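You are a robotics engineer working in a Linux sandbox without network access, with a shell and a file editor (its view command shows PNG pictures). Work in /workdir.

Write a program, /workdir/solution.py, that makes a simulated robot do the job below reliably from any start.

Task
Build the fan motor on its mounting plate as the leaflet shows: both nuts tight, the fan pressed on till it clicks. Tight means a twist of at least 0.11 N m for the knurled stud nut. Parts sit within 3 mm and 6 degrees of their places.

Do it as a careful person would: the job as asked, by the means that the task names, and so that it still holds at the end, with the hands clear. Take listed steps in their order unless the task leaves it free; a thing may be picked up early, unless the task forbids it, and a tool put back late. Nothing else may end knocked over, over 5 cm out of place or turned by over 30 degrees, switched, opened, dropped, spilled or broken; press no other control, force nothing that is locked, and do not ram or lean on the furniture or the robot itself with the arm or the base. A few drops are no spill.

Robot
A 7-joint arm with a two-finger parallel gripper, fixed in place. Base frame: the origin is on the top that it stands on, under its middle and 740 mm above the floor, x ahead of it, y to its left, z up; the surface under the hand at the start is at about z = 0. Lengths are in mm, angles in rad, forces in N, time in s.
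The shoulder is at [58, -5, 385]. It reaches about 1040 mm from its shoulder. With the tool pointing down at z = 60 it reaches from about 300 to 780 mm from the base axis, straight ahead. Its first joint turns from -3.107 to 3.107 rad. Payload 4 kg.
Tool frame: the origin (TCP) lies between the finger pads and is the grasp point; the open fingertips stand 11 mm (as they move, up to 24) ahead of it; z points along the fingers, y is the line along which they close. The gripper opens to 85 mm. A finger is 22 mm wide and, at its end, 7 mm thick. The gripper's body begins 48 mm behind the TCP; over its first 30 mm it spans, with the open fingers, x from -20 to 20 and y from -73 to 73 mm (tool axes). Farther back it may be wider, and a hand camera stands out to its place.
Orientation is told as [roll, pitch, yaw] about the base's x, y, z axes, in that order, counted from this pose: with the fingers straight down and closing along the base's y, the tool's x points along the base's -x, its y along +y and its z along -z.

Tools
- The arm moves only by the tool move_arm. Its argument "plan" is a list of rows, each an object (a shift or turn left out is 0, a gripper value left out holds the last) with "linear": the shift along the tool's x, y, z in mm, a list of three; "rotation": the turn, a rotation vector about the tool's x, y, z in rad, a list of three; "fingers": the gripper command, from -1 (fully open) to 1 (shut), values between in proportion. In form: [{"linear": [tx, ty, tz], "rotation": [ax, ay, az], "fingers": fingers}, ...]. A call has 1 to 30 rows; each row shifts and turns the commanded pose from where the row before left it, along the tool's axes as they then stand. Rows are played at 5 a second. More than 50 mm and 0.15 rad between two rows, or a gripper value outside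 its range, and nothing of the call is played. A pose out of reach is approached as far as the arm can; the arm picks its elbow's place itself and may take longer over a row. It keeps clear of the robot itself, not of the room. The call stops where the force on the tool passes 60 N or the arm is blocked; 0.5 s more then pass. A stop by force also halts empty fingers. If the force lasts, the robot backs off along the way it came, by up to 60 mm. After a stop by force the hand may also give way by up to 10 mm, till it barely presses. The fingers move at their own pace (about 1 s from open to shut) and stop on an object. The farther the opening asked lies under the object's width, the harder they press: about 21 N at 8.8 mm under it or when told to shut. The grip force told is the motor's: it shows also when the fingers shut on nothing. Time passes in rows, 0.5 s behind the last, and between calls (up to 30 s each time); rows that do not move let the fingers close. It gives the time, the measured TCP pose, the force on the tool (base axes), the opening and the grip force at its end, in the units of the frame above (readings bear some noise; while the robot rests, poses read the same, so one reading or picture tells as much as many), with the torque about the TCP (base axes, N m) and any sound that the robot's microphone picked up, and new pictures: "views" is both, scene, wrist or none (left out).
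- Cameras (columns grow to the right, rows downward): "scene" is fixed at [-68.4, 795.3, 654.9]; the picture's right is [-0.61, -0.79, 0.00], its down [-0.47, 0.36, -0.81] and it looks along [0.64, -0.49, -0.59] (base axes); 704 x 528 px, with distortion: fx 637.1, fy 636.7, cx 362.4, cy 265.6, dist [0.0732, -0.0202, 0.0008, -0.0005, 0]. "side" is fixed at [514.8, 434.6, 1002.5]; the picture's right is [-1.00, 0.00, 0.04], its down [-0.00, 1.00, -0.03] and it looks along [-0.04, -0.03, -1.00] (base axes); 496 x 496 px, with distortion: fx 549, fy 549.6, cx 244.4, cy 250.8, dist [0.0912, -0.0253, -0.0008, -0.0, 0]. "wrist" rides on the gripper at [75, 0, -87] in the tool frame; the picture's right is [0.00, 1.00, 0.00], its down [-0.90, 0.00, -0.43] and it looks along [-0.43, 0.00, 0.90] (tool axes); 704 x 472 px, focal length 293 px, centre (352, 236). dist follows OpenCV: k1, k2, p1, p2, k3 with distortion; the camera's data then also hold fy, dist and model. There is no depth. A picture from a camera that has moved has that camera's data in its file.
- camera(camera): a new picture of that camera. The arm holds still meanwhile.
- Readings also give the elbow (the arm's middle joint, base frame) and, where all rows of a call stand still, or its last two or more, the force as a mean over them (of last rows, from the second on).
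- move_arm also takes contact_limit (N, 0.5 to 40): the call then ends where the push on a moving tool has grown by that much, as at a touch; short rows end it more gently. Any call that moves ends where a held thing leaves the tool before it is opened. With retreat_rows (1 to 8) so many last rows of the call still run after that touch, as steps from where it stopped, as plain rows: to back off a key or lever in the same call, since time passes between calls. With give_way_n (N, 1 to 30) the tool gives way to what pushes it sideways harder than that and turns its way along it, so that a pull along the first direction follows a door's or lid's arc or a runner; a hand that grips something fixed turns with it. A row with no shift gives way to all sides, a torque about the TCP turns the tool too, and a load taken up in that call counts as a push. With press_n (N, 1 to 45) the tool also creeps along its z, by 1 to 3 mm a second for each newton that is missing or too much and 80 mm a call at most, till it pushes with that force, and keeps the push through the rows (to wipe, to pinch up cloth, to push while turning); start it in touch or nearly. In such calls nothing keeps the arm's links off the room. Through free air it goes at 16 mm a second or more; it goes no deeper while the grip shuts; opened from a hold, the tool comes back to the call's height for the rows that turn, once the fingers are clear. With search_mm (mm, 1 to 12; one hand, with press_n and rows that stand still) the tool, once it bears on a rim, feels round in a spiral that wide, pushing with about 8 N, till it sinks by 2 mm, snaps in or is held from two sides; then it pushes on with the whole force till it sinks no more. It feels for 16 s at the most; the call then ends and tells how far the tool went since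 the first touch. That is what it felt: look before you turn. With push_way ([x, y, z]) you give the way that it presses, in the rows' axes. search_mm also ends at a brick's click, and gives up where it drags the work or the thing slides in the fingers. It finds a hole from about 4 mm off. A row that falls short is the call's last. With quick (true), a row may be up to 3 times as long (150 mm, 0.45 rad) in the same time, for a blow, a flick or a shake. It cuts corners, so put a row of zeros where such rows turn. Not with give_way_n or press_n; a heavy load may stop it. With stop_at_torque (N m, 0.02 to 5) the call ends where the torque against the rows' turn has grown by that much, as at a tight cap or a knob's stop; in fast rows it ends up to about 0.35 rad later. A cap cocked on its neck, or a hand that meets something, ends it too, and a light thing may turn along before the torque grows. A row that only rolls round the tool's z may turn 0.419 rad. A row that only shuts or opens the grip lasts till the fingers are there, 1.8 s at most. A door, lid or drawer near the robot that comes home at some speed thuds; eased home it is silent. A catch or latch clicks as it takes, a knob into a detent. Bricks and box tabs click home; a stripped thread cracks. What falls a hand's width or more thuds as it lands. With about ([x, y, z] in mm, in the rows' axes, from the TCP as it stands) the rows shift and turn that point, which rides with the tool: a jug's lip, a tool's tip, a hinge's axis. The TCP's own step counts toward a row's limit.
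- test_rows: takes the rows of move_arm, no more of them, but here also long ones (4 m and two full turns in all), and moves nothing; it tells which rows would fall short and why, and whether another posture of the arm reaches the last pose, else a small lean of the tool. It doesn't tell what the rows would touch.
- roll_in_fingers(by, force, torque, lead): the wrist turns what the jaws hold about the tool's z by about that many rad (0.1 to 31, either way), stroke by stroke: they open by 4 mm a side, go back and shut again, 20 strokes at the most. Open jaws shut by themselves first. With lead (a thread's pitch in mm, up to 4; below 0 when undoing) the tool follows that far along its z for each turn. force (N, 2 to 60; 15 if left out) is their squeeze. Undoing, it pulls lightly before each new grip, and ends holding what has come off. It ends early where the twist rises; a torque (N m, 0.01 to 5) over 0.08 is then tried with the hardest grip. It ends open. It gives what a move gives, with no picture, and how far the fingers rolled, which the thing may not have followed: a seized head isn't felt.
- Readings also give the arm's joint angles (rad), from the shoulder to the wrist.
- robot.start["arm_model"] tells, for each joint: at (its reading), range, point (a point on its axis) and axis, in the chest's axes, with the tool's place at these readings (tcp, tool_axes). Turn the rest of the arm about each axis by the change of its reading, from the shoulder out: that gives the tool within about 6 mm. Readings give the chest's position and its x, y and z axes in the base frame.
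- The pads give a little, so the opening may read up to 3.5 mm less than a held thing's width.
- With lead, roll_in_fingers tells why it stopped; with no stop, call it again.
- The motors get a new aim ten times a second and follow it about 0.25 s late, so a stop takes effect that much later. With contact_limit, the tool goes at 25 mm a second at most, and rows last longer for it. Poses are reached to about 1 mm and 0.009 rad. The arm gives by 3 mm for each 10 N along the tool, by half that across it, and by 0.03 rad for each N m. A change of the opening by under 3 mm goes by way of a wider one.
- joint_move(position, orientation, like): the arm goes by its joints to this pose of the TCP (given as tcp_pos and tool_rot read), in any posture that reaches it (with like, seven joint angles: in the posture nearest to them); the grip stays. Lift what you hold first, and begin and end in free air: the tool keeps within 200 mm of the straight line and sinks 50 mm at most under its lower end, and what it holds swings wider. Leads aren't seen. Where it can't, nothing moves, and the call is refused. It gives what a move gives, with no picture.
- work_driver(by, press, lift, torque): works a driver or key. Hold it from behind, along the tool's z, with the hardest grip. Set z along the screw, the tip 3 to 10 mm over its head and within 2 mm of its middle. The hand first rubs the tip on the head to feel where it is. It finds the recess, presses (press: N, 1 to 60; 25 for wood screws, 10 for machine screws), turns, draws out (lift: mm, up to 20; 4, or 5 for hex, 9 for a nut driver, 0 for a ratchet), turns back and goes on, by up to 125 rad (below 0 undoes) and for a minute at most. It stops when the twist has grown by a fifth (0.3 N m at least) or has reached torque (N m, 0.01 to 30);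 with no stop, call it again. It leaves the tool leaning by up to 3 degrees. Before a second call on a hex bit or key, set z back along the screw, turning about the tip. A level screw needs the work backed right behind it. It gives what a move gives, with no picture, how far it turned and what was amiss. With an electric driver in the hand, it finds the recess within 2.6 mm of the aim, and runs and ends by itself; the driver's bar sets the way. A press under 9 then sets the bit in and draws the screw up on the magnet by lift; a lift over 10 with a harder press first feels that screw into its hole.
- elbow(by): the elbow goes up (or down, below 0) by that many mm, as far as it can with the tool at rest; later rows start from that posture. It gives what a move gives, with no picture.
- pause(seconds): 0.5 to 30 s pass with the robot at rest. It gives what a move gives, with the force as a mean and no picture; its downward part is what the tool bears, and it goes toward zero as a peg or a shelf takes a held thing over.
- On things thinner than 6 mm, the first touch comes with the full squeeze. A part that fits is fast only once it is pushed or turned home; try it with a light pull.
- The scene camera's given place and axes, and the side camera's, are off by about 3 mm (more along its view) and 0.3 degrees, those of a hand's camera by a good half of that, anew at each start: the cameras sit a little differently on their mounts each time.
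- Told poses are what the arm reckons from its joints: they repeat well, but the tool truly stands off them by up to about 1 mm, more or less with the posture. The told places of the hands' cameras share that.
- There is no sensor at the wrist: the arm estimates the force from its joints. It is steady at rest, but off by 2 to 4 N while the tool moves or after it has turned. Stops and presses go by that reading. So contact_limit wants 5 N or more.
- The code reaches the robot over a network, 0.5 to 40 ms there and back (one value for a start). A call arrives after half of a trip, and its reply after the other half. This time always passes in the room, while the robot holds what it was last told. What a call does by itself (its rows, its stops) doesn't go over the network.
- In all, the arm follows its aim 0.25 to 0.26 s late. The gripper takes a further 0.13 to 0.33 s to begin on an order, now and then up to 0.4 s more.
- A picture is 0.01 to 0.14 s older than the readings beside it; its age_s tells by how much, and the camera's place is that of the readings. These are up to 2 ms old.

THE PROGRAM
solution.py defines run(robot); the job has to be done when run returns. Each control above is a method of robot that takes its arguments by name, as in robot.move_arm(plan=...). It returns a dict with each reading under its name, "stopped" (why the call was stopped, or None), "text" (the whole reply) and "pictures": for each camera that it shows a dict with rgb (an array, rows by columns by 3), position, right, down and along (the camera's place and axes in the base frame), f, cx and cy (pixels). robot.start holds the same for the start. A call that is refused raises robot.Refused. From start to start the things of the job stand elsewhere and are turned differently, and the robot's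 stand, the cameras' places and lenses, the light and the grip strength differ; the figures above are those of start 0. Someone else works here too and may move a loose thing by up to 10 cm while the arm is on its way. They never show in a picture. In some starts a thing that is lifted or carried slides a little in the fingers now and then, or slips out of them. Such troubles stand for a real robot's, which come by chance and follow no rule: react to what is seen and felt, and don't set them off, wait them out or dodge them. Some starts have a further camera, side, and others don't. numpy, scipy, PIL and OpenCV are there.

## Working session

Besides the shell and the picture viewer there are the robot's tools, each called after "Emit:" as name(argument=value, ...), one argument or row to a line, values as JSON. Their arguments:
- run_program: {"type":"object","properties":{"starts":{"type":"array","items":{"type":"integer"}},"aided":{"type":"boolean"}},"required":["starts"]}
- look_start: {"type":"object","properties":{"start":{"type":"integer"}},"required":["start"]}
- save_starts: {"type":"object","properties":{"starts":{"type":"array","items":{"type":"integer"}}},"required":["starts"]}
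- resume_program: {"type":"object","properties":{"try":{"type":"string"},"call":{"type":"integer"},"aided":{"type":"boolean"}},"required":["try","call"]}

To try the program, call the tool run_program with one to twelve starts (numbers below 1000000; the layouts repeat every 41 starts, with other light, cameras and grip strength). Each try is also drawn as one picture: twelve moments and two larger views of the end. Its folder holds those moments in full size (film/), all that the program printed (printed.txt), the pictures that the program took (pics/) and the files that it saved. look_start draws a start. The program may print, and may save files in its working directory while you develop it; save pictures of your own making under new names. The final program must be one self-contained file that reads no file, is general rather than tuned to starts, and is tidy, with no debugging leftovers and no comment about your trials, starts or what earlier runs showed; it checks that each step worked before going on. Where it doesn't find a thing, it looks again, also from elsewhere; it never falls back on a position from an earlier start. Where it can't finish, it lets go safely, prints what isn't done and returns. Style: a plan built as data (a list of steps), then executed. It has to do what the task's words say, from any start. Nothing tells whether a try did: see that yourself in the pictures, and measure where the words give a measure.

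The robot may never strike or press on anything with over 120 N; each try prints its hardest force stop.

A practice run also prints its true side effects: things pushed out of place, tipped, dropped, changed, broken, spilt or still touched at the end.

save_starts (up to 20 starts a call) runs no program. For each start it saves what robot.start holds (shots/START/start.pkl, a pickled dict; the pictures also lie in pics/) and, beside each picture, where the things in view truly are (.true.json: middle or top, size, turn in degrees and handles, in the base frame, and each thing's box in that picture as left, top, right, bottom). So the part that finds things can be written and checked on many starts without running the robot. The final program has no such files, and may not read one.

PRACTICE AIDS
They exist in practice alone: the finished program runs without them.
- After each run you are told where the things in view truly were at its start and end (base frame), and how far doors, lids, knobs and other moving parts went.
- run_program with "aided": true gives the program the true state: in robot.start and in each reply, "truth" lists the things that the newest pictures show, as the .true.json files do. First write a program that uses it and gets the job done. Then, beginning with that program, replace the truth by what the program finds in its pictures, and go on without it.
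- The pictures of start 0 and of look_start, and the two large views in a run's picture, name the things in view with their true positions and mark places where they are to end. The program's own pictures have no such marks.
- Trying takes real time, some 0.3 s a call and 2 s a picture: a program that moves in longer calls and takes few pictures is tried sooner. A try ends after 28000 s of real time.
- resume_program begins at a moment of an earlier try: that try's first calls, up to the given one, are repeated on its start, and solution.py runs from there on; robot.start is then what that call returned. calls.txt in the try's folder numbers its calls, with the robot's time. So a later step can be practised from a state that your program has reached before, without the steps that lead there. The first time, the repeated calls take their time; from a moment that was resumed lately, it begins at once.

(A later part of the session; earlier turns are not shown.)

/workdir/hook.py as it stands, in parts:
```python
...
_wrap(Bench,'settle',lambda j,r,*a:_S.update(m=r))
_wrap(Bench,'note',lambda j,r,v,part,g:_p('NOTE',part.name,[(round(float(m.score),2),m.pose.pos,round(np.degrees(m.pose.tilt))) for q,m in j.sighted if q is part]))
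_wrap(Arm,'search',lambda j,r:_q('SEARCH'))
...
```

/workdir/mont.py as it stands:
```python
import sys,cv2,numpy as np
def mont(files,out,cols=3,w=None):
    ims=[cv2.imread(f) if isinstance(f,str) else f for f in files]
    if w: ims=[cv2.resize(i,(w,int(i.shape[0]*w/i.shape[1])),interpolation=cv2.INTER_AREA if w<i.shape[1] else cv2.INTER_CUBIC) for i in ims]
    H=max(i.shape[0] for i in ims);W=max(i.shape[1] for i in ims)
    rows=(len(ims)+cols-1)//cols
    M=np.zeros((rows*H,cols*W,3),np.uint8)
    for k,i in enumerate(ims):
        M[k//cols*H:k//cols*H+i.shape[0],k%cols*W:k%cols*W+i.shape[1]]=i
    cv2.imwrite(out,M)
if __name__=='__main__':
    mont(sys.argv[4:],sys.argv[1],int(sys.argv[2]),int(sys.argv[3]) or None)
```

```bash
cd /workdir && cat src/e_bench.py
```

```text
# ---------------------------------------------------------------- finding things

SEEN, SURE = 0.42, 0.6
LEANS = sorted([*np.linspace(-0.4, 0.4, 41), 0.5, 0.65, -0.5, -0.65, -0.9], key=abs)


def grip_for(part, pose):
    return part.fallen if part.fallen and pose.tilt > 0.8 else part.grip


def is_round(part):
    """Whether the part is round where it is gripped."""
    return part.period < np.pi


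def is_small(part):
    return norm(part.shape.size) < 40


def slant(part, held):
    """The angle between the fingers and the downward axis of a part held at this pose."""
    along = -held.rot[2, 2]
    return np.arccos(np.clip(abs(along) if part.reversible else along, -1, 1))


def grasp_on(point, width, floor, yaw, lean):
    """The tool pose that has the pads' lower end on a point, with the fingertips off the floor."""
    tool = hand(point, yaw, lean) @ Pose([-10 * np.sin(lean), 0, 4 - fingertip(width)])
    return tool + max(0, floor + 1.5 - tool([11 * np.sign(lean), 0, fingertip(width)])[2]) * Z


class Bench:
    """What is known of the plate and the loose parts, and the looking that keeps it up to date."""

    def __init__(self, arm):
        self.arm = arm
        self.motor = PLATE.shape
        self.plate = self.middle = self.surroundings = None
        self.boards = []
        self.sighted = []
        self.tried = []

    def survey(self):
        """Finds the plate and the parts from high up, beginning where the scene camera shows the boards."""
        arm = self.arm
        boards = View(arm.robot.start["pictures"]["scene"]).boards()
        spots = [np.mean(boards, axis=0)] if len(boards) == 2 else []
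        spots += [520 * turn(Z, bearing)[:, 0] for bearing in (0.6, 1.0, 0.2)]
        arm.unwind([*spots[0][:2], 380])
        for spot in spots:
            overview = arm.look(hand(spot - 25 * Y, -np.pi / 2).at_height(340), OPEN)
            self.middle, self.boards, self.surroundings = spot, overview.boards(), overview.surroundings()
            score, plate = self.spot_plate(overview)
            if score > 0.35 and self.calibrate(overview, plate):
                views = [arm.look(tool) for tool in (above(board, 200) for board in self.boards) if tool]
                for part in PARTS:
                    self.note(views, part, [part.grip])
                return
            arm.rise(340)
        raise Failure("the mounting plate is not to be seen")

    def calibrate(self, overview, plate):
        """Looks at the plate from three sides, for its place and for how the camera sits on the hand."""
        middle = plate(PLATE.shape.middle)
        views = [self.arm.look(hand(middle + 15 * turn(Z, yaw)[:, 0], yaw).at_height(150))
                 for yaw in (-np.pi / 2, -np.pi, 0)]
        for reach in (12, 5):
            score, plate = fit([*views, overview], PLATE.shape, plate, [10, 10, 0.7, 0, 0, 0.2], reach=reach,
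                               mount_slack=[2, 2, 3, 0.003, 0.003, 0.003])
        if score > 0.5:
            self.plate, self.arm.mount_error = plate, overview.mount_error
        return score > 0.5

    def on_bench(self, point):
        clear = norm(self.surroundings[:, :2] - point[:2]).min(initial=99) > 6
        return clear and norm(point - self.middle) < 440 and above(point) is not None

    def on_plate(self, point):
        return PLATE.shape.holds(self.plate.inverse()([*point[:2], PLATE_TOP / 2]))

    def tops(self):
        """The tops of the motor and of the table round it."""
        return np.concatenate([self.motor.tops(self.plate), *grid(self.plate.pos, 300, 6, TABLE)])

    def obstacles(self):
        """The tops of the leaflet and of the loose parts that are known for sure."""
        tops = [part.shape.tops(match.pose) for part, match in self.sighted if match.score > SURE]
        return np.concatenate([self.surroundings, *tops])

    def spot_plate(self, view):
        poses = guesses(view, PLATE, TABLE, self.on_bench, count=8)
        return best(fit([view], self.motor, pose.turned(turn(Z, yaw) @ pose.rot, PLATE.shape.middle),
                        flat_slack(PLATE, pose)) for pose in poses for yaw in np.arange(4) * np.pi / 2)

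    def track_plate(self, view, load=()):
        """Follows the plate, which is loose, in a new picture, and tells whether it is still near its place."""
        blockers = [(self.motor, self.plate), *load]
        score, plate = best(fit([view], PLATE.shape, start, [3, 3, 1, 0, 0, 0.02], blockers)
                            for start in (self.plate, view.aligned(self.motor, self.plate)))
        if score > 0.5:
            self.plate = plate.at_height(self.plate.pos[2])
        return score > 0.5

    def find_plate(self):
        """Looks for the plate round where it last stood."""
        for view in self.look_round(self.plate(PLATE.shape.middle), 260):
            score, plate = self.spot_plate(view)
            if score > SEEN:
                self.plate = plate
                return
        raise Failure("the mounting plate is no longer to be seen")

    def look_round(self, first, height):
        """Yields views of the bench, beginning at a point."""
        known = sorted([*self.boards, self.plate.pos], key=lambda spot: norm(spot - first))
        shifts = (0, 0, 0), (-70, 90, 0), (90, -30, 0), (-70, -30, 0), (90, 90, 0)
        for spot in (first, *(spot + shift for shift in shifts for spot in known)):
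            tool = above(spot, height)
            if tool and headroom(tool, OPEN, self.surroundings) > 0:
                self.arm.rise(height)
                yield self.arm.look(tool, None if self.arm.loaded else OPEN)

    def standing_out(self, view, part, pose):
        """How far a view bears out that a thing of this outline lies there by itself, from 0 to 1."""
        own, square = view.silhouette(part.shape, pose), np.ones((3, 3))
        ring = np.argwhere(cv2.dilate(own, square, iterations=4) > cv2.dilate(own, square))[::4]
        around = view.on_plane(ring[:, ::-1], TABLE)
        clear = (view.ground[tuple(ring.T)] | view.behind(self.motor, self.plate, around))[view.shows(around)]
        filled = ~view.ground[cv2.erode(own, square) > 0]
        unhidden = ~view.behind(self.motor, self.plate, pose(part.shape.points[::len(part.shape.points) // 50]))
        shares = [(test.sum() + 1) / (len(test) + 1) for test in (clear, filled, unhidden)]
        return min(1, *np.divide(shares, (0.78 if is_small(part) else 0.4, 0.72, 0.7))) ** 2

    def note(self, views, part, grips, least=SURE):
        """Keeps the likely places of a part: the sure ones first, and those by their distance from the plate."""
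        matches = []
        for view, grip in product(views, grips):
            poses = guesses(view, part, BOARD, self.on_bench, grip.rot)
            alone = (pose for pose in poses if self.standing_out(view, part, pose) > 0.5)
            matches += [self.settle([view], part, pose) for pose in islice(alone, 12 if is_small(part) else 4)]
        middle, distinct = part.shape.middle, []
        for match in sorted(matches, key=lambda m: -m.score):
            if match.score > least and all(norm(match.pose(middle) - m.pose(middle)) > norm(part.shape.size) / 2
                                           for m in distinct):
                distinct.append(match)
        distinct.sort(key=lambda m: (-min(m.score, SURE), norm(m.pose.pos - self.plate.pos)))
        self.forget(part)
        self.sighted += [(part, match) for match in distinct]

    def forget(self, part):
        self.sighted = [sighting for sighting in self.sighted if sighting[0] is not part]

    def known_places(self, part):
        """Yields and forgets the sightings of a part, but for those that have often come to nothing."""
        for sighting in [sighting for sighting in self.sighted if sighting[0] is part]:
            self.sighted = [other for other in self.sighted if other is not sighting]
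            pose = sighting[1].pose
            self.tried.append(pose(part.shape.middle))
            if sum(norm(place - self.tried[-1]) < 10 for place in self.tried) < 4:
                yield pose

    def sightings(self, part, lost_at=None):
        """Yields places where a part may be: those known, then ever less sure ones from new pictures."""
        yield from self.known_places(part)
        for count, view in enumerate(self.look_round(self.arm.tool.pos if lost_at is None else lost_at, 200)):
            self.note([view], part, [grip for grip in (part.grip, part.fallen) if grip], max(SEEN, 0.56 - 0.03 * count))
            yield from self.known_places(part)

    def floors(self, view, part, point):
        """The heights on which a part may rest here, by the colours round it."""
        if self.on_plate(point):
            return {PLATE_TOP}
        around = view.cells(grid(point, norm(part.shape.size) / 2 + 5, 2, point[2]))
        board, table = view.board[around].sum(), view.table[around].sum()
        return {*[part.stock, BOARD] * bool(5 * board >= table), *[TABLE] * bool(5 * table >= board)}

    def settle(self, views, part, pose):
        """Fits a part on the floor that suits the views best, or propped on something if that suits far better."""
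        shape, lie, blockers = part.shape, grip_for(part, pose).rot, [(self.motor, self.plate)]
        level = pose.turned(turn(Z, Pose(rot=pose.rot @ lie.T).yaw) @ lie, shape.middle)
        sight = views[-1].camera.pos - pose(shape.middle)
        starts = [level + sight / sight[2] * (resting(part, lie, floor) - level.pos[2])
                  for floor in self.floors(views[-1], part, pose(shape.middle))]
        starts += [views[-1].aligned(shape, start) for start in starts]
        match = best(fit(views, shape, start, flat_slack(part, level), blockers) for start in starts)
        if 0.2 < match.score < 0.68 and (len(views) > 1 or not is_small(part)):
            starts = [match.pose.turned(turn(axis, 0.22) @ match.pose.rot, shape.middle) for axis in (X, Y, -X, -Y)]
            free = best(fit(views, shape, start, [5, 5, 5, 0.2, 0.2, 0.2], blockers) for start in (pose, *starts))
            propped = Pose(rot=free.pose.rot @ lie.T).tilt > 0.05 and -3 < free.pose(shape.points)[:, 2].min() < 20
            if propped and free.score > match.score + 0.1:
                match = free
        score, pose = match
        if is_small(part) and pose.tilt > 0.8:
            score = (score + views[-1].likeness(shape, pose)[0]) / 2
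        return Match(score * self.standing_out(views[-1], part, pose), pose)

    def clutter(self, view, part, pose, floor):
        """Points over whatever lies round a part."""
        points = grid(pose(part.shape.middle), 70, 2, floor)
        own = ndimage.binary_dilation(view.behind(part.shape, pose, points), iterations=2)
        bare = (view.ground if floor > TABLE + 3 else view.table)[view.cells(points)]
        return points[ndimage.binary_opening(~(own | bare | view.behind(self.motor, self.plate, points - 3 * Z)))] + 12 * Z

    def choose_grasp(self, part, pose, view):
        """The grasp that has room, is in reach and holds the part nearest to upright; None if there is none."""
        grip = grip_for(part, pose)
        floor = min(pose(part.shape.points)[:, 2].min() - 0.4, PLATE_TOP if self.on_plate(pose.pos) else BOARD)
        any_way = is_round(part) and grip is part.grip
        yaws = np.arange(12) * np.pi / 6 if any_way else Pose(rot=pose.rot @ grip.rot.T).yaw + np.array([0, np.pi])
        tools = [grasp_on(pose(grip.point), grip.width, floor, yaw, lean) for yaw in yaws for lean in LEANS]
        motor, obstacles = self.motor.tops(self.plate), self.obstacles()
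        clutter, opening = self.clutter(view, part, pose, floor), grip.width + 10

        def cost(tool):
            return (10 * np.sqrt(slant(part, tool.inverse() @ pose)) + 0.3 * abs(wrist_yaw(tool))
                    + 12 * (headroom(tool, opening, obstacles) < 0)
                    + 4 * (headroom(tool, opening, clutter) < 0) + (headroom(tool, opening + 8, clutter) < 0))

        return next((tool for tool in sorted(filter(reachable, tools), key=cost)
                     if headroom(tool, opening, motor) > -1 and self.arm.can_reach(tool + 100 * Z, tool)), None)

    def approach(self, part, pose):
        """Brings the open fingers over a sighted part. Gives its pose and the grasp, or None if it isn't there."""
        arm = self.arm
        arm.rise()
        far = arm.look(above(pose(part.shape.middle)), OPEN)
        for near in (False, True):
            score, pose = self.settle([arm.look(), far] if near else [far], part, pose)
            grasp = score > SEEN and self.choose_grasp(part, pose, far)
            if not grasp:
                return None
            self.hover(part, pose, grasp)
        return pose, grasp

    def hover(self, part, pose, grasp):
        grip = grip_for(part, pose)
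        over = grasp + (pose(part.shape.points)[:, 2].max(initial=34) - pose(grip.point)[2] + 14) * Z
        if norm(over.pos - self.arm.aim.pos) > 15 or norm(rotvec(over.rot @ self.arm.aim.rot.T)) > 0.1:
            self.arm.rise()
            self.arm.go(over.at_height(max(over.pos[2], TRAVEL)), grip.width + 10)
        self.arm.go(over, grip.width + 10)

    def free_spots(self):
        """The middles of the widest bare stretches of table near the plate."""
        self.arm.rise(260)
        view = self.arm.look(above(self.plate.pos, 260))
        floor = grid(self.plate.pos, 260, 5, TABLE)
        room = 5 * ndimage.distance_transform_edt(ndimage.binary_closing(view.table[view.cells(floor)]) & view.shows(floor))
        merit = np.minimum(room, 75) - 0.1 * norm(floor - self.plate.pos)
        peaks = (merit == ndimage.maximum_filter(merit, 15)) & (room > 35)
        return floor[peaks][np.argsort(-merit[peaks])]
```

```bash
cd /workdir && cat src/a_geometry.py src/b_parts.py src/d_arm.py
```

```text
"""Builds the fan motor on its mounting plate.

PLAN lists the leaflet's steps. The parts and the plate are found by fitting their shapes to pictures of
the hand camera. Each step is checked by feel, sight or sound, and is taken up again if it has gone wrong.
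"""

import re
from collections import namedtuple
from functools import cached_property
from itertools import islice, product

import cv2
import numpy as np
from scipy import ndimage
from scipy.spatial.transform import Rotation

# ---------------------------------------------------------------- geometry

X, Y, Z = np.eye(3)
DOWN = np.diag([-1.0, 1.0, -1.0])


def turn(axis, angle=1.0):
    return Rotation.from_rotvec(np.asarray(axis, float) * angle).as_matrix()


def rotvec(rot):
    return Rotation.from_matrix(rot).as_rotvec()


def norm(v):
    return np.linalg.norm(v, axis=-1)


def unit(v):
    return v / np.maximum(norm(v), 1e-9)[..., None]


def grid(middle, reach, step, z):
    """A level square of points."""
    flat = np.mgrid[-reach:reach:step, -reach:reach:step].transpose(1, 2, 0) + np.asarray(middle[:2], float)
    return np.insert(flat, 2, z, axis=2)


class Pose:
    """A rigid placement; called on points, it carries them to the outer frame."""

    def __init__(self, pos=(0, 0, 0), rot=np.eye(3)):
        self.pos, self.rot = np.array(pos, float), rot

    def __call__(self, points):
        return np.asarray(points) @ self.rot.T + self.pos

    def __matmul__(self, other):
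        return Pose(self(other.pos), self.rot @ other.rot)

    def __add__(self, shift):
        return Pose(self.pos + shift, self.rot)

    def inverse(self):
        return Pose(-self.pos @ self.rot, self.rot.T)

    def at_height(self, z):
        return Pose([*self.pos[:2], z], self.rot)

    def turned(self, rot, about):
        """Turned to a new orientation, with one of its own points staying in place."""
        return Pose(self(about) - rot @ about, rot)

    @property
    def yaw(self):
        return np.arctan2(-self.rot[0, 1], self.rot[1, 1])

    @property
    def tilt(self):
        return np.arccos(np.clip(self.rot[2, 2], -1, 1))


Prism = namedtuple("Prism", "outline low high holes marks pose", defaults=((), (), Pose()))
ROUND = 36


def disc(diameter, x=0.0):
    angles = np.arange(ROUND) * 2 * np.pi / ROUND
    return np.c_[np.cos(angles), np.sin(angles)] * diameter / 2 + [x, 0]


def rounded(length, width, radius):
    corner = disc(2 * radius) @ turn(Z, np.pi / ROUND)[:2, :2]
    return corner + np.sign(corner) * [length / 2 - radius, width / 2 - radius]


def box(x0, x1, y0, y1):
    return np.array([(x0, y0), (x1, y0), (x1, y1), (x0, y1)], float)


def mirrored(*right_half):
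    return np.array([*right_half, *[(-x, y) for x, y in reversed(right_half)]], float)


def prism_edges(prism, spacing=2.0):
    """Samples along a prism's edges: point, tangent and the two faces' normals."""
    samples = []
    loops = [prism.outline, *(hole[::-1] for hole in prism.holes), *prism.marks]
    for loop in loops:
        corners = np.c_[loop, np.zeros(len(loop))]
        sides = np.roll(corners, -1, 0) - corners
        tangents = unit(sides)
        normals = np.cross(tangents, Z)
        ends = np.cumsum(norm(sides))
        count = max(16, int(ends[-1] / spacing))
        for along in (np.arange(count) + 0.5) * ends[-1] / count:
            i = np.searchsorted(ends, along)
            point = corners[i] + sides[i] + tangents[i] * (along - ends[i])
            samples.append((point + prism.high * Z, tangents[i], normals[i], Z))
            samples.append((point + prism.low * Z, tangents[i], normals[i], -Z))
        if loop is prism.outline:
            for z in np.arange(prism.low + 1.5, prism.high - 1, spacing):
                samples += [(c + z * Z, Z, normals[i - 1], normals[i]) for i, c in enumerate(corners)]
    samples = np.array(samples) @ prism.pose.rot.T
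    samples[:, 0] += prism.pose.pos
    return samples


def prism_points(prism):
    """Points that fill a prism, a millimetre apart."""
    low = np.floor(prism.outline.min(0))
    mask = np.zeros(np.ceil((prism.outline.max(0) - low) * 4 + 1).astype(int)[::-1], np.uint8)
    cv2.fillPoly(mask, [np.int32(np.round((loop - low) * 4)) for loop in (prism.outline, *prism.holes)], 1)
    flat = np.argwhere(mask[::4, ::4].T) + low
    heights = np.linspace(prism.low + 0.4, prism.high - 0.4, int(prism.high - prism.low) + 1)
    return prism.pose(np.c_[np.tile(flat, (len(heights), 1)), np.repeat(heights, len(flat))])


class Shape:
    """A solid made of prisms, with the edges that a camera can see on it."""

    def __init__(self, *prisms):
        self.prisms = prisms
        self.points = np.concatenate([prism_points(p) for p in prisms])
        self.low = np.floor(self.points.min(0)) - 2
        self.size = np.ptp(self.points, axis=0)
        self.middle = self.points.min(0) + self.size / 2
        self.cells = np.zeros((self.size + 6).astype(int), bool)
        self.cells[tuple(np.round(self.points - self.low).astype(int).T)] = True
        edges = np.concatenate([prism_edges(p) for p in prisms])
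        self.edges = edges[~self.holds(self.beside(edges))]

    @staticmethod
    def beside(edges):
        return edges[:, 0] + 1.2 * unit(edges[:, 2] + edges[:, 3])

    def holds(self, points):
        cells = np.clip((points - self.low + 0.5).astype(int), 0, np.array(self.cells.shape) - 1)
        return self.cells[cells[..., 0], cells[..., 1], cells[..., 2]]

    def hides(self, points, eye):
        sight = unit(eye - points)
        nearest = ((self.middle - points) * sight).sum(1) - norm(self.size) / 2
        steps = np.maximum(nearest, 0.5) + np.arange(0, norm(self.size), 1.5)[:, None]
        return self.holds(points + steps[..., None] * sight).any(0)

    def outline(self, pose, eye, rough=False):
        """Points and tangents, in the base frame, of the visible rims of upward faces.

        A rough outline also has the hidden ones, and the streaks of shine along a lying cylinder.
        """
        eye, up = pose.inverse()(eye), pose.rot[2]
        point, tangent, first, second = self.edges.transpose(1, 0, 2)
        facing = [(normal * (eye - point)).sum(1) > 0 for normal in (first, second)]
        smooth = (first * second).sum(1) > 0.97
        streak = rough & (tangent[:, 2] > 0.99) & facing[0] & (first @ up > 0.5)
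        grazed = ((facing[0] != facing[1]) | streak) & (abs(tangent @ up) < 0.7)
        edges = self.edges[np.where(smooth, grazed, np.maximum(first @ up, second @ up) > 0.5)]
        if not rough:
            edges = edges[~self.hides(self.beside(edges), eye)]
        return pose(edges[:, 0]), edges[:, 1] @ pose.rot.T

    def tops(self, pose):
        """Its highest points, 2 mm apart, in the base frame."""
        points = pose(self.points)
        points = points[np.argsort(-points[:, 2])]
        return points[np.unique(points[:, :2] // 2 @ [1, 4096], return_index=True)[1]]

    def placed(self, pose):
        return [p._replace(pose=pose @ p.pose) for p in self.prisms]


# ---------------------------------------------------------------- the parts and the plan

STUD = 29
STUD_TOP = 104
SHAFT_TOP = 126
TABLE, BOARD, PLATE_TOP = 0, 8, 12
STUD_HOLES = [disc(6, -STUD), disc(6, STUD)]
BLADE = np.array([(8, -4.1), (34.2, -16), (40.1, -9.4), (42.2, 0), (40.1, 9.4), (34.2, 16), (8, 4.1)])
ON_SIDE = turn(Y, np.pi / 2)

# period: the turn after which the part looks the same (0 for a round one)
# stock: the height of its foot where it is laid out
# reversible: whether it is the same upside down
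# grip: how it is held upright; fallen: how it is held when it has tipped over
Part = namedtuple("Part", "name shape period stock reversible grip fallen", defaults=(False, None, None))
# rot: how the part lies; the fingers then close along y, across this width, on this point of it
Grip = namedtuple("Grip", "width point rot", defaults=(np.eye(3),))

PLATE = Part("mounting plate", Shape(
    Prism(box(-61.6, 61.6, -47.6, 79.6), 0, PLATE_TOP),
    Prism(box(29.8, 37, 30.4, 54.4), PLATE_TOP, 47.9),
    Prism(box(-37, -29.8, 30.4, 54.4), PLATE_TOP, 47.9),
    Prism(box(-16, 16, 32.4, 52.4), PLATE_TOP, 41),
    *(Prism(disc(14, x), PLATE_TOP, 26) for x in (-STUD, STUD)),
    *(Prism(disc(4.1, x), PLATE_TOP, STUD_TOP) for x in (-STUD, STUD)),
), 2 * np.pi, TABLE)

BRACKET = Part("bearing bracket", Shape(
    Prism(mirrored((8, -12.3), (37.2, -6.2), (37.2, 6.2), (8, 12.3)), 0, 8, [*STUD_HOLES, disc(7)], [disc(14.8)]),
), np.pi, 15, True, Grip(24, (0, 0, 1.5)))

SPACER = Part("spacer", Shape(
    Prism(disc(12.8), 0, 14, [disc(6.2)]),
), 0, BOARD, True, Grip(13, (0, 0, 6.5)), Grip(13, (0, 0, 7), ON_SIDE))

FRAME = Part("frame", Shape(
    Prism(mirrored((31.1, -22.4), (36.2, -17.2), (36.2, 54.2), (24, 54.2), (24, 48.2), (28.2, 48.2),
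                   (28.2, 35.8), (24, 35.8), (24, 20)), 0, 18, [*STUD_HOLES, disc(32)]),
), 2 * np.pi, BOARD, False, Grip(42, (0, -1.1, 7)))

COIL = Part("coil", Shape(
    Prism(box(20.1, 22.1, -13, 13), 0, 32),
    Prism(box(-22.1, -20.1, -13, 13), 0, 32),
    Prism(box(-28, 28, -5.9, 5.9), 7.2, 24.8),
    Prism(rounded(28, 23.4, 4.3), -20, 20, pose=Pose(16 * Z, ON_SIDE)),
), np.pi, BOARD, True, Grip(26, (0, 0, 22)), Grip(56, (0, 0, 16), turn(Z, np.pi / 2) @ turn(X, np.pi / 2)))

ROTOR = Part("rotor", Shape(
    Prism(disc(4.4), 0, 106),
    Prism(disc(12), 14.6, 58.4),
    Prism(disc(27.7), 24.6, 48.4),
), 0, 10, False, Grip(6, (0, 0, 66)), Grip(6, (0, 0, 80), ON_SIDE))

NUT = Part("nut", Shape(
    Prism(disc(15.5), 0, 12, [disc(6.2)]),
), 0, BOARD, True, Grip(16, (0, 0, 6.5)), Grip(16, (0, 0, 6), ON_SIDE))

FAN = Part("fan", Shape(
    Prism(disc(16), 0, 26),
    *(Prism(BLADE, -0.6, 0.6, pose=Pose(6.2 * Z, turn(Z, 0.4 * np.pi * k + np.pi) @ turn(X, 0.315)))
      for k in range(5)),
), 0.4 * np.pi, BOARD, False, Grip(18, (0, 0, 19)))

PARTS = BRACKET, SPACER, FRAME, COIL, ROTOR, NUT, FAN

# seat: the place of the part's foot on the plate; entries: the heights at which it meets a pin or a bore
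Step = namedtuple("Step", "action what part seat entries", defaults=(None, None, ()))

PLAN = [
    Step("find", "the plate and the parts"),
    Step("mount", "the lower bracket", BRACKET, (0, 0, 26), [STUD_TOP]),
    Step("mount", "the first lower spacer", SPACER, (STUD, 0, 34), [STUD_TOP]),
    Step("mount", "the second lower spacer", SPACER, (-STUD, 0, 34), [STUD_TOP]),
    Step("mount", "the frame", FRAME, (0, 0, 48), [STUD_TOP]),
    Step("mount", "the coil", COIL, (0, 42.2, 41), [59]),
    Step("mount", "the rotor", ROTOR, (0, 0, 20), [42, 34]),
    Step("mount", "the first upper spacer", SPACER, (STUD, 0, 66), [STUD_TOP]),
    Step("mount", "the second upper spacer", SPACER, (-STUD, 0, 66), [STUD_TOP]),
    Step("mount", "the upper bracket", BRACKET, (0, 0, 80), [SHAFT_TOP, STUD_TOP]),
    Step("mount", "the first nut", NUT, (STUD, 0, 93), [STUD_TOP]),
    Step("tighten", "the first nut", NUT, (STUD, 0, 88)),
    Step("mount", "the second nut", NUT, (-STUD, 0, 93), [STUD_TOP]),
    Step("tighten", "the second nut", NUT, (-STUD, 0, 88)),
    Step("mount", "the fan", FAN, (0, 0, 114), [SHAFT_TOP]),
    Step("press", "the fan", FAN, (0, 0, 114)),
]


# ---------------------------------------------------------------- the arm

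OPEN = 85
TRAVEL = 165
TOUCH = 10
SHOULDER = np.array([60, 0, 385])


class Setback(Exception):
    """Something went wrong that another attempt may put right."""


class Failure(Exception):
    """The job cannot go on."""


def hand(pos, yaw=0.0, lean=0.0):
    """A tool pose with the fingers down; a positive lean tips the hand towards its camera."""
    return Pose(pos, turn(Z, yaw) @ turn(Y, -lean) @ DOWN)


def wrist_yaw(tool):
    """The tool's yaw, counted within the wrist's range."""
    return (tool.yaw + 1.5 * np.pi) % (2 * np.pi) - 1.5 * np.pi


def reachable(tool):
    bearing = np.arctan2(tool.pos[1], tool.pos[0])
    return 300 < norm(tool([0, 0, -309.5]) - SHOULDER) < 720 and -4.7 < wrist_yaw(tool) - bearing < 0.02


def above(point, height=TRAVEL):
    """A pose within reach from which the camera looks down on a point; None if there is none."""
    poses = (hand([point[0] + 20 - back, point[1], height], 0, lean)
             for back in sorted(range(-120, 200, 20), key=abs)
             for lean in np.arange(0, 0.01 + max(back, 0) / 150, 0.05))
    return next(filter(reachable, poses), None)


def way(start, end, shares):
    """Poses between two poses; the wrist turns the way round that stays within its range."""
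    first, last = (turn(Z, -wrist_yaw(tool)) @ tool.rot for tool in (start, end))
    swing, lean = wrist_yaw(end) - wrist_yaw(start), rotvec(last @ first.T)
    return [Pose(start.pos + share * (end.pos - start.pos),
                 turn(Z, wrist_yaw(start) + share * swing) @ turn(lean, share) @ first) for share in shares]


def rows_along(poses):
    steps = [before.inverse() @ after for before, after in zip(poses, poses[1:])]
    return [{"linear": step.pos.tolist(), "rotation": rotvec(step.rot).tolist()} for step in steps]


def path(start, end, pace=None):
    """Rows from one pose to another, of pace mm each or else eased in and out."""
    angle = sum(norm(row["rotation"]) for row in rows_along(way(start, end, np.linspace(0, 1, 9))))
    count = int(np.ceil(max(norm(end.pos - start.pos) / (pace or 28), angle / 0.085, 1 if pace else 3)))
    shares = np.linspace(0, 1, count + 1)
    return rows_along(way(start, end, shares if pace else (1 - np.cos(np.pi * shares)) / 2))


def headroom(tool, opening, tops):
    """How far the hand can sink before it meets one of these points."""
    tip, inner = fingertip(opening), opening / 2
    boxes = np.array([[(-12, inner, tip - 22), (12, inner + 7.5, tip)],
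                      [(-13, inner, tip - 40), (13, inner + 17, tip - 22)],
                      [(-20, inner + 3, -48), (20, inner + 40, tip - 40)],
                      [(-21, 0, -78), (21, 74, -48)],
                      [(-45, 0, -140), (100, 55, -76)],
                      [(-50, 0, -330), (50, 50, -140)]])
    points, up = tool.inverse()(tops), tool.rot[2] + 1e-9
    room = np.inf
    for corners in np.concatenate([boxes, boxes * [1, -1, 1]]):
        ends = (corners[:, None] - points) / up
        enter, leave = ends.min(0).max(1), ends.max(0).min(1)
        room = enter[enter < leave].min(initial=room)
    return room


def fingers(opening):
    return {"fingers": float(np.clip(1 - 2 * opening / OPEN, -1, 1))}


class Arm:
    """The robot, moved by poses in the base frame."""

    def __init__(self, robot):
        self.robot, self.reply = robot, robot.start
        self.bias, self.pictures = np.zeros(6), 0
        self.aim = self.tool
        self.mount_error, self.cast = np.zeros(6), 1
        self.loaded = False
        self.clicked = False

    @property
    def tool(self):
        """The tool's reading, brought into line with the told places of the hand camera."""
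        rot = Rotation.from_euler("xyz", self.reply["tool_rot"]).as_matrix() @ DOWN
        return Pose(self.reply["tcp_pos"] + self.bias[:3], turn(self.bias[3:]) @ rot)

    @property
    def opening(self):
        return self.reply["grip_width"]

    def play(self, rows, **options):
        """Plays rows and tells why they were stopped, if they were."""
        self.reply = self.robot.move_arm(plan=rows, **options)
        stopped = self.reply["stopped"] or ""
        self.clicked |= bool(re.search("heard.*(snap|click)", self.reply["text"]))
        if stopped or "out of reach" in self.reply["text"]:
            self.aim = self.tool
        if self.loaded and (self.opening < 2 or "left the tool" in stopped):
            self.loaded = False
            raise Setback("it slipped out of the fingers")
        return stopped

    def move(self, target, pace=None, opening=None, **options):
        rows = path(self.aim, target, pace)
        if opening is not None:
            rows[0].update(fingers(opening))
            rows.append(fingers(opening))
        self.aim = target
        return any(self.play(rows[i:i + 30], **options) for i in range(0, len(rows), 30))

    def go(self, target, opening=None):
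        """Moves through free air, and learns from what is left of the way."""
        if self.move(target, opening=opening) or norm(self.tool.pos - target.pos) > 6:
            raise Setback("the arm was held up on its way")
        self.aim = Pose(self.aim.pos + 0.4 * (self.tool.pos - self.aim.pos),
                        turn(rotvec(self.tool.rot @ self.aim.rot.T), 0.15) @ self.aim.rot)

    def feel(self, target, pace):
        """Moves till something bears the hand, and tells whether something does."""
        for _ in range(12):
            before = self.tool.pos
            if not self.move(target, pace, contact_limit=TOUCH):
                return False
            if norm(self.tool.pos - before) < 1:
                break
            pace = min(pace, 2)
        return True

    def rise(self, height=TRAVEL):
        if self.aim.pos[2] < height - 3:
            self.go(self.aim.at_height(height))

    def grip(self, opening):
        self.loaded = False
        self.play([fingers(opening)])

    def roll(self, angle):
        self.aim = self.aim @ Pose(rot=turn(Z, angle))
        if self.play([{"rotation": [0, 0, angle / 4]}] * 4):
            raise Setback("the hand was held up in its turn")

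    def search(self):
        """Feels round for the hole with the held part, and lets it sink as far as it will."""
        self.play([{}] * 3, press_n=8, search_mm=3, push_way=(-self.aim.rot[2]).tolist())
        self.aim = self.tool

    def let_go(self):
        """Takes the pressure off, opens a little and draws the fingers up."""
        self.loaded = False
        self.move(self.aim.at_height(self.tool.pos[2]), pace=5)
        self.grip(max(self.opening + 5, 11))
        self.move(self.aim + 20 * Z, pace=8)
        self.rise()

    def look(self, tool=None, opening=None):
        if tool:
            self.go(tool, opening)
        picture = self.robot.camera(camera="wrist")["pictures"]["wrist"]
        if not self.pictures:
            palm = np.mean(picture["rgb"][-25:, 320:384], axis=(0, 1))
            self.cast = np.clip(palm / palm[1], 0.87, 1.12)
        view = View(picture, self.opening, self.mount_error, self.cast)
        self.pictures += 1
        self.bias += np.r_[view.tool.pos - self.tool.pos, rotvec(view.tool.rot @ self.tool.rot.T)] / self.pictures
        return view

    def can_reach(self, *targets):
        poses = [self.aim] + [p for a, b in zip((self.aim, *targets), targets) for p in way(a, b, (0.3, 0.6, 1))]
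        return "fall short" not in self.robot.test_rows(plan=rows_along(poses))["text"]

    def unwind(self, position):
        """Brings the arm into the posture that it works in, with the elbow up."""
        self.rise(position[2] + 10)
        self.reply = self.robot.joint_move(position=[float(p) for p in position], orientation=[0, 0, -np.pi / 2],
                                           like=[0.3, 0.5, -0.56, 1.4, 0.28, 1.24, 0.67])
        self.aim = self.tool
```

```bash
cd /workdir && cat src/c_vision.py; sed -i "s/lambda j,r,v,part,g:_p/lambda j,r,v,part,g,*a:_p/" hook.py; cat dev.py; cat drop.py
```

```text
# ---------------------------------------------------------------- seeing

CAMERA = Pose([75.05, 0, -87.35], turn(Y, -0.4447) @ turn(Z, np.pi / 2))


def fingertip(opening):
    """How far the fingertips stand ahead of the TCP."""
    return np.sqrt(57.5 ** 2 - (opening / 2 - 5.5) ** 2) - 33


class View:
    """A picture of the hand camera, with the pose that it was taken from."""

    def __init__(self, picture, opening=85, mount_error=np.zeros(6), cast=1):
        axes = np.array([picture["right"], picture["down"], picture["along"]], float).T
        self.told = Pose(picture["position"], turn(rotvec(axes)))
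        self.tool, self.opening = self.told @ CAMERA.inverse(), opening
        self.correct(mount_error)
        self.focal = picture["f"]
        self.centre = np.array([picture["cx"], picture["cy"]]) - 0.5
        rgb = cv2.GaussianBlur(np.asarray(picture["rgb"], np.float32), (0, 0), 0.7)
        grey = rgb.mean(2, keepdims=True)
        self.image = grey + 2.5 * (rgb - grey)
        self.size = np.array(rgb.shape[1::-1])
        red, green, blue = (cv2.GaussianBlur(rgb, (0, 0), 0.7) / cast).transpose(2, 0, 1)
        self.board = (blue > 1.35 * red + 4) & (blue > 1.24 * green + 2)
        self.table = (green > 1.09 * red + 1) & (green > 0.98 * blue) & (blue > 0.97 * red)
        self.ground = self.board | self.table

    def correct(self, mount_error):
        self.mount_error = mount_error
        self.camera = self.told @ Pose(mount_error[:3], turn(mount_error[3:]))

    def project(self, points):
        seen = self.camera.inverse()(points)
        return self.centre + self.focal * seen[..., :2] / np.maximum(seen[..., 2:], 1)

    def on_plane(self, pixels, z):
        flat = (np.asarray(pixels) - self.centre) / self.focal
        rays = flat @ self.camera.rot[:, :2].T + self.camera.rot[:, 2]
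        return self.camera.pos + rays * (z - self.camera.pos[2]) / np.minimum(rays[..., 2:], -0.01)

    def shows(self, points):
        """Which points are in the picture and not behind the gripper."""
        pixels = self.project(points)
        shown = ((pixels > 4) & (pixels < self.size - 5)).all(-1)
        to_tool = self.tool.inverse()
        eye = to_tool(self.camera.pos)
        rays = to_tool(points) - eye
        for x in (13, 0, -13):
            share = (x - eye[0]) / np.minimum(rays[..., 0], -1e-6)
            y, z = eye[1] + share * rays[..., 1], eye[2] + share * rays[..., 2]
            finger = (abs(y) > self.opening / 2 - 1) & (z < fingertip(self.opening) + 3)
            shown &= ~((share < 1) & (finger | (z < -35)))
        return shown

    def behind(self, shape, pose, points):
        """Which points a shape hides."""
        inside = pose.inverse()
        return shape.hides(inside(np.reshape(points, (-1, 3))), inside(self.camera.pos)).reshape(np.shape(points)[:-1])

    def cells(self, points):
        """The rows and the columns in which points appear."""
        pixels = np.clip(np.round(self.project(points)).astype(int), 0, self.size - 1)
        return pixels[..., 1], pixels[..., 0]

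    def silhouette(self, shape, pose):
        mask = np.zeros(self.ground.shape, np.uint8)
        for prism in shape.placed(pose):
            low, high = (np.int32(16 * self.project(prism.pose(np.insert(prism.outline, 2, z, axis=1))))
                         for z in (prism.low, prism.high))
            for face in (low, high, *np.stack([low, high, np.roll(high, 1, 0), np.roll(low, 1, 0)], 1)):
                cv2.fillPoly(mask, [face], 1, shift=4)
        return mask

    def boards(self):
        """The middles of the blue boards on which the parts are laid out."""
        floor = grid((400, 0), 700, 4, BOARD)
        labels, count = ndimage.label(ndimage.binary_closing(self.board[self.cells(floor)], np.ones((9, 9))))
        patches = (floor[labels == label] for label in range(1, count + 1))
        return [patch.mean(0) for patch in patches if 500 < len(patch) < 3500]

    def surroundings(self):
        """Points of a steep bank that stands in for the leaflet and all else that isn't bench."""
        floor = grid(self.camera.pos, 500, 6, TABLE)
        other = ndimage.binary_opening(~self.ground[self.cells(floor)], np.ones((3, 3)))
        labels, _ = ndimage.label(other)
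        other &= np.bincount(labels.ravel())[labels] > 1500
        other = ndimage.binary_fill_holes(other)
        floor[..., 2] = np.minimum(12 * ndimage.distance_transform_edt(other), 280)
        return floor[other]

    def edges(self, shape, pose, blockers=(), rough=False):
        """The shape's visible edge points, their pixels and the edges' normals in the picture."""
        points, tangents = shape.outline(pose, self.camera.pos, rough)
        if not rough:
            keep = self.shows(points)
            for blocker in blockers:
                keep &= ~self.behind(*blocker, points + Z)
            points, tangents = points[keep], tangents[keep]
        pixels = self.project(points)
        return points, pixels, unit(self.project(points + 0.1 * tangents) - pixels)[:, ::-1] * [1, -1]

    def nearest_edges(self, pixels, normals, reach):
        """How far along each normal the picture has an edge, and how strong that is."""
        steps = np.arange(-reach - 1, reach + 1.01, 0.5)
        profile = 0
        for side in (-1, 0, 1):
            at = np.float32((pixels + side * normals[:, ::-1] * [1, -1])[:, None] + steps[:, None] * normals[:, None])
            profile = profile + cv2.remap(self.image, at, None, cv2.INTER_CUBIC, borderMode=cv2.BORDER_REPLICATE) / 3
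        slope, steps = norm(profile[:, 2:] - profile[:, :-2]), steps[2:-2]
        before, here, after = slope[:, :-2], slope[:, 1:-1], slope[:, 2:]
        strength = np.where((here >= before) & (here > after), here, 0)
        offset = steps + np.clip(0.25 * (before - after) / np.minimum(before - 2 * here + after, -1e-6), -0.5, 0.5)
        best = np.arange(len(pixels)), np.argmax(np.sqrt(strength) * np.exp(-(steps / reach) ** 2), 1)
        return offset[best], strength[best]

    @cached_property
    def directions(self):
        """For each pixel, twice its edge's direction as a complex number no longer than 1."""
        slope = (cv2.Sobel(self.image, -1, 1, 0) + 1j * cv2.Sobel(self.image, -1, 0, 1)) / 8
        return ((slope ** 2).sum(2) / ((abs(slope) ** 2).sum(2) + 100)).astype(np.complex64)

    def likeness(self, shape, pose, shifts=((0, 0),)):
        """How well the picture's edge directions agree with a shape's, for each shift in pixels."""
        _, pixels, normals = self.edges(shape, pose, rough=True)
        some, stride = slice(None, None, len(pixels) // 70 + 1), np.array([1, self.size[0]])
        index = np.round(pixels[some]).astype(int) @ stride + (shifts @ stride)[:, None]
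        return (self.directions.take(index, mode="clip") @ (normals[some] @ [1, -1j]) ** 2).real / index.shape[1]

    def aligned(self, shape, pose, reach=8):
        """The pose, shifted on its level by a few pixels to where the picture is most like the shape."""
        shifts = np.mgrid[-reach:reach + 1, -reach:reach + 1].reshape(2, -1).T
        middle, shift = pose(shape.middle), shifts[self.likeness(shape, pose, shifts).argmax()]
        return pose + (self.on_plane(self.project(middle) + shift, middle[2]) - middle)


Match = namedtuple("Match", "score pose")


def fit(views, shape, pose, slack, blockers=(), reach=5, heading=0.0, mount_slack=np.zeros(6)):
    """Moves a shape till its edges lie on the pictures' edges.

    slack holds the uncertainty of its shift and turn, in axes turned by heading; mount_slack holds
    that of the camera on the hand. The score is the share of its edges that the pictures bear out.
    """
    scale, change, score = np.diag(np.r_[slack, mount_slack]), np.zeros(12), 0
    scale[:6] = np.kron(np.eye(2), turn(Z, heading)) @ scale[:6]
    mount_error = views[0].mount_error
    for reach in (reach, reach, 0.5 * reach + 1, 3, 2, 2):
        now = Pose(pose.pos + change[:3], turn(change[3:6]) @ pose.rot)
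        rows = []
        for view in views:
            view.correct(mount_error + change[6:])
            points, pixels, normals = view.edges(shape, now, blockers)
            if len(points) >= 8:
                seen = view.camera.inverse()(points)
                local = view.focal / seen[:, 2:] * np.c_[normals, -(normals * seen[:, :2]).sum(1) / seen[:, 2]]
                pull = local @ view.camera.rot.T
                offset, strength = view.nearest_edges(pixels, normals, reach)
                rows.append(np.c_[offset, strength, pull, np.cross(points - now.pos, pull),
                                  -local, -np.cross(seen, local)])
        if not rows:
            return Match(0, pose)
        rows = np.concatenate(rows)
        offset, strength, slopes = rows[:, 0], rows[:, 1] ** 2, rows[:, 2:]
        score = np.mean(strength / (strength + 36) * np.exp(-(offset / 0.8) ** 2))
        weighted = (slopes @ scale).T * strength / (strength + 100) / (1 + (4 * offset / reach) ** 2)
        change = scale @ np.linalg.solve(weighted @ slopes @ scale + np.eye(12), weighted @ (offset + slopes @ change))
    return Match(score, Pose(pose.pos + change[:3], turn(change[3:6]) @ pose.rot))


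def best(matches):
    return max(matches, key=lambda match: match.score, default=Match(0, None))


def flat_slack(part, pose, shift=5, lift=0):
    """The uncertainty of a part that rests on something level."""
    return [shift, shift, lift, 0, 0, 0.02 * shift if part.period or pose.tilt > 1 else 0]


def resting(part, rot, floor):
    """The height of a part's origin when it lies on a floor, turned by rot."""
    return floor if rot[2, 2] > 0.9 else floor + 0.5 - (part.shape.points @ rot[2]).min()


def guesses(view, part, floor, allowed, lie=np.eye(3), count=40):
    """The likeliest poses, all over a picture, of a part that rests on a floor at an allowed place."""
    shape, height = part.shape, resting(part, lie, floor)
    period = part.period if lie[2, 2] > 0.9 else np.pi * (2 - part.reversible)
    extent = norm(np.ptp(shape.edges[:, 0] @ lie.T, axis=0)[:2])
    level = np.median(shape.outline(Pose(height * Z, lie), 1000 * Z)[0][:, 2])
    yaw_step = min(7 * (view.camera.pos[2] - level) / view.focal / extent, 0.25)
    rots = [turn(Z, yaw) @ lie for yaw in np.linspace(0, period, int(period / yaw_step) + 1, endpoint=False)]
    tile = 48 if extent > 45 else 20
    shifts = np.mgrid[0:tile:2, 0:tile:2].reshape(2, -1).T - tile // 2

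    def under(pixel, rot):
        return Pose(view.on_plane(pixel, level) - rot @ shape.middle, rot).at_height(height)

    found = []
    for column, row in np.mgrid[0:view.size[0]:tile, 0:int(0.7 * view.size[1]):tile].reshape(2, -1).T:
        if np.count_nonzero(~view.ground[row:row + tile, column:column + tile]) >= 8:
            middle = np.array([column, row]) + tile // 2
            for rot in rots:
                scores = view.likeness(shape, under(middle, rot), shifts)
                found.append((scores.max(), middle + shifts[scores.argmax()], rot))

    poses = []
    for _, pixel, rot in sorted(found, key=lambda f: -f[0])[:30 * count]:
        pose = under(pixel, rot)
        known = any(norm(pose.pos - p.pos) < 8 and norm(pose.rot[0] - p.rot[0]) < 0.4 for p in poses)
        if not known and allowed(pose(shape.middle)) and view.shows(pose(shape.edges[:, 0])).mean() > 0.7:
            poses.append(pose)
        if len(poses) == count:
            break
    return poses


import os; os.environ['OPENBLAS_NUM_THREADS']='1'
import pickle,glob,time,sys
for f in sorted(glob.glob('/workdir/src/[a-z]_*.py')): exec(compile(open(f).read(),f,'exec'))
from mont import mont
PLAN=PLAN[1:]
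np.set_printoptions(precision=2,suppress=True,linewidth=200)
def load(d): return {p['name']:p for p in pickle.load(open(d+'/log.pkl','rb'))[::-1]}
RUNS=sorted(glob.glob('/workdir/runs/014_*'))+[f'/workdir/runs/013_start{s}' for s in (1,3,8,12)]
CAL=pickle.load(open('/workdir/cal.pkl','rb'))
def truth(p,n): return [t for t in p['truth'] if n in t['name'] and ('board' in n or 'board' not in t['name'])]
PN=dict(bracket=BRACKET,spacer=SPACER,frame=FRAME,coil=COIL,rotor=ROTOR,nut=NUT,fan=FAN,plate=PLATE)
def tpose(t,n):
    R=turn(Z,np.radians(t['yaw']+180)); return Pose(np.array([*t['centre'][:2],t['foot_top_z'][0]])+R@{'fan':[2,0,0],'frame':[0,-15.9,0],'plate':[0,-16,0]}.get(n,[0,0,0]),R)
def V(p,e=None):
    e=p['e'] if e is None else e
    v=View(p,p['w'],e[:6],p.get('cast',1)); v.rgb=p['rgb']; return v
def draw(v,items,k=1,box=None):
    im=cv2.resize(np.ascontiguousarray(v.rgb[:,:,::-1]),None,fx=k,fy=k,interpolation=cv2.INTER_CUBIC)
    for it in items:
        for u in v.edges(*it)[1]: cv2.circle(im,tuple(np.int32(((u+.5)*k-.5)*8)),6,(0,0,255),-1,cv2.LINE_AA,3)
    if box is not None:
        c=np.clip(v.project(box[0]),box[1],v.size-box[1]).astype(int); im=im[(c[1]-box[1])*k:(c[1]+box[1])*k,(c[0]-box[1])*k:(c[0]+box[1])*k]
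    return im

class FakeArm:
    def can_reach(s,*a): return True
def loadrun(d):
    L=pickle.load(open(d+'/log.pkl','rb')); palm=np.mean(L[0]['rgb'][-25:,320:384],axis=(0,1))
    for p in L: p['cast']=np.clip(palm/palm[1],.87,1.12)
    b=Bench(FakeArm()); o=V(L[0]); b.middle=np.array([440,320,0]); b.boards=o.boards(); b.surroundings=o.surroundings(); b.plate=Pose(**L[5]['plate'])
    return L,b
_MOT={}
def motor_at(k):
    if k not in _MOT: _MOT[k]=Shape(*PLATE.shape.prisms,*[q for s in PLAN[:k] if s.action=='mount' for q in s.part.shape.placed(Pose(s.seat))])
    return _MOT[k]
def stepno(p):
    m=re.match(r'\d+',p['name']); return int(m[0]) if m and '_' in p['name'] else 0

def _drop(robot):
    job=Job(robot); arm,bench=job.arm,job.bench; bench.survey()
    rng=np.random.default_rng(int(robot.start['tcp_pos'][0]*10))
    for k,part in enumerate((SPACER,SPACER,NUT,SPACER,ROTOR,NUT,COIL,BRACKET,FAN,FRAME)):
        _S['tag']=f"{k}{part.name.split()[-1]}"
        try:
            if not bench.sighted[part.name]: continue
            bench.sightings=lambda part:(bench.sighted[part.name].pop(0)[1] for _ in range(min(2,len(bench.sighted[part.name]))))
            job.pick(part); p0=arm.tool.pos
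            goal=(bench.plate@Pose([0,0,140])@job.held.inverse()).pos
            s=rng.uniform(-.6,1)
            t=Pose(p0+(goal-p0)*max(s,0)+min(s,0)*150*Z,arm.aim.rot)
            arm.go(t); arm.grip(arm.opening+8); robot.pause(seconds=2); arm.rise()
            n=part.name.split()[-1]; before=[x['centre'] for x in _S['truth'] if n in x['name']]
            arm.look(above(t.pos,200),OPEN)
            T=[x for x in _S['truth'] if n in x['name'] and 'board' not in x['name'] and x['centre'] not in before]
            if not T: print(_S['tag'],'%.2f'%s,'gone'); continue
            x=min(T,key=lambda x:norm(x['centre']-t.pos)); c=np.array(x['centre'])
            print(_S['tag'],'%.2f'%s,'went',int(norm((c-t.pos)[:2])),'rel',(c-bench.plate.pos).astype(int),'tilt',x['tilt'],x['foot_top_z'])
            if bench.on_bench(c): arm.look(above(c),OPEN)
        except (Setback,Failure) as e:
            print(_S['tag'],e); arm.move(arm.aim.at_height(170)); arm.aim=arm.tool; arm.grip(OPEN)
_run=_drop
```

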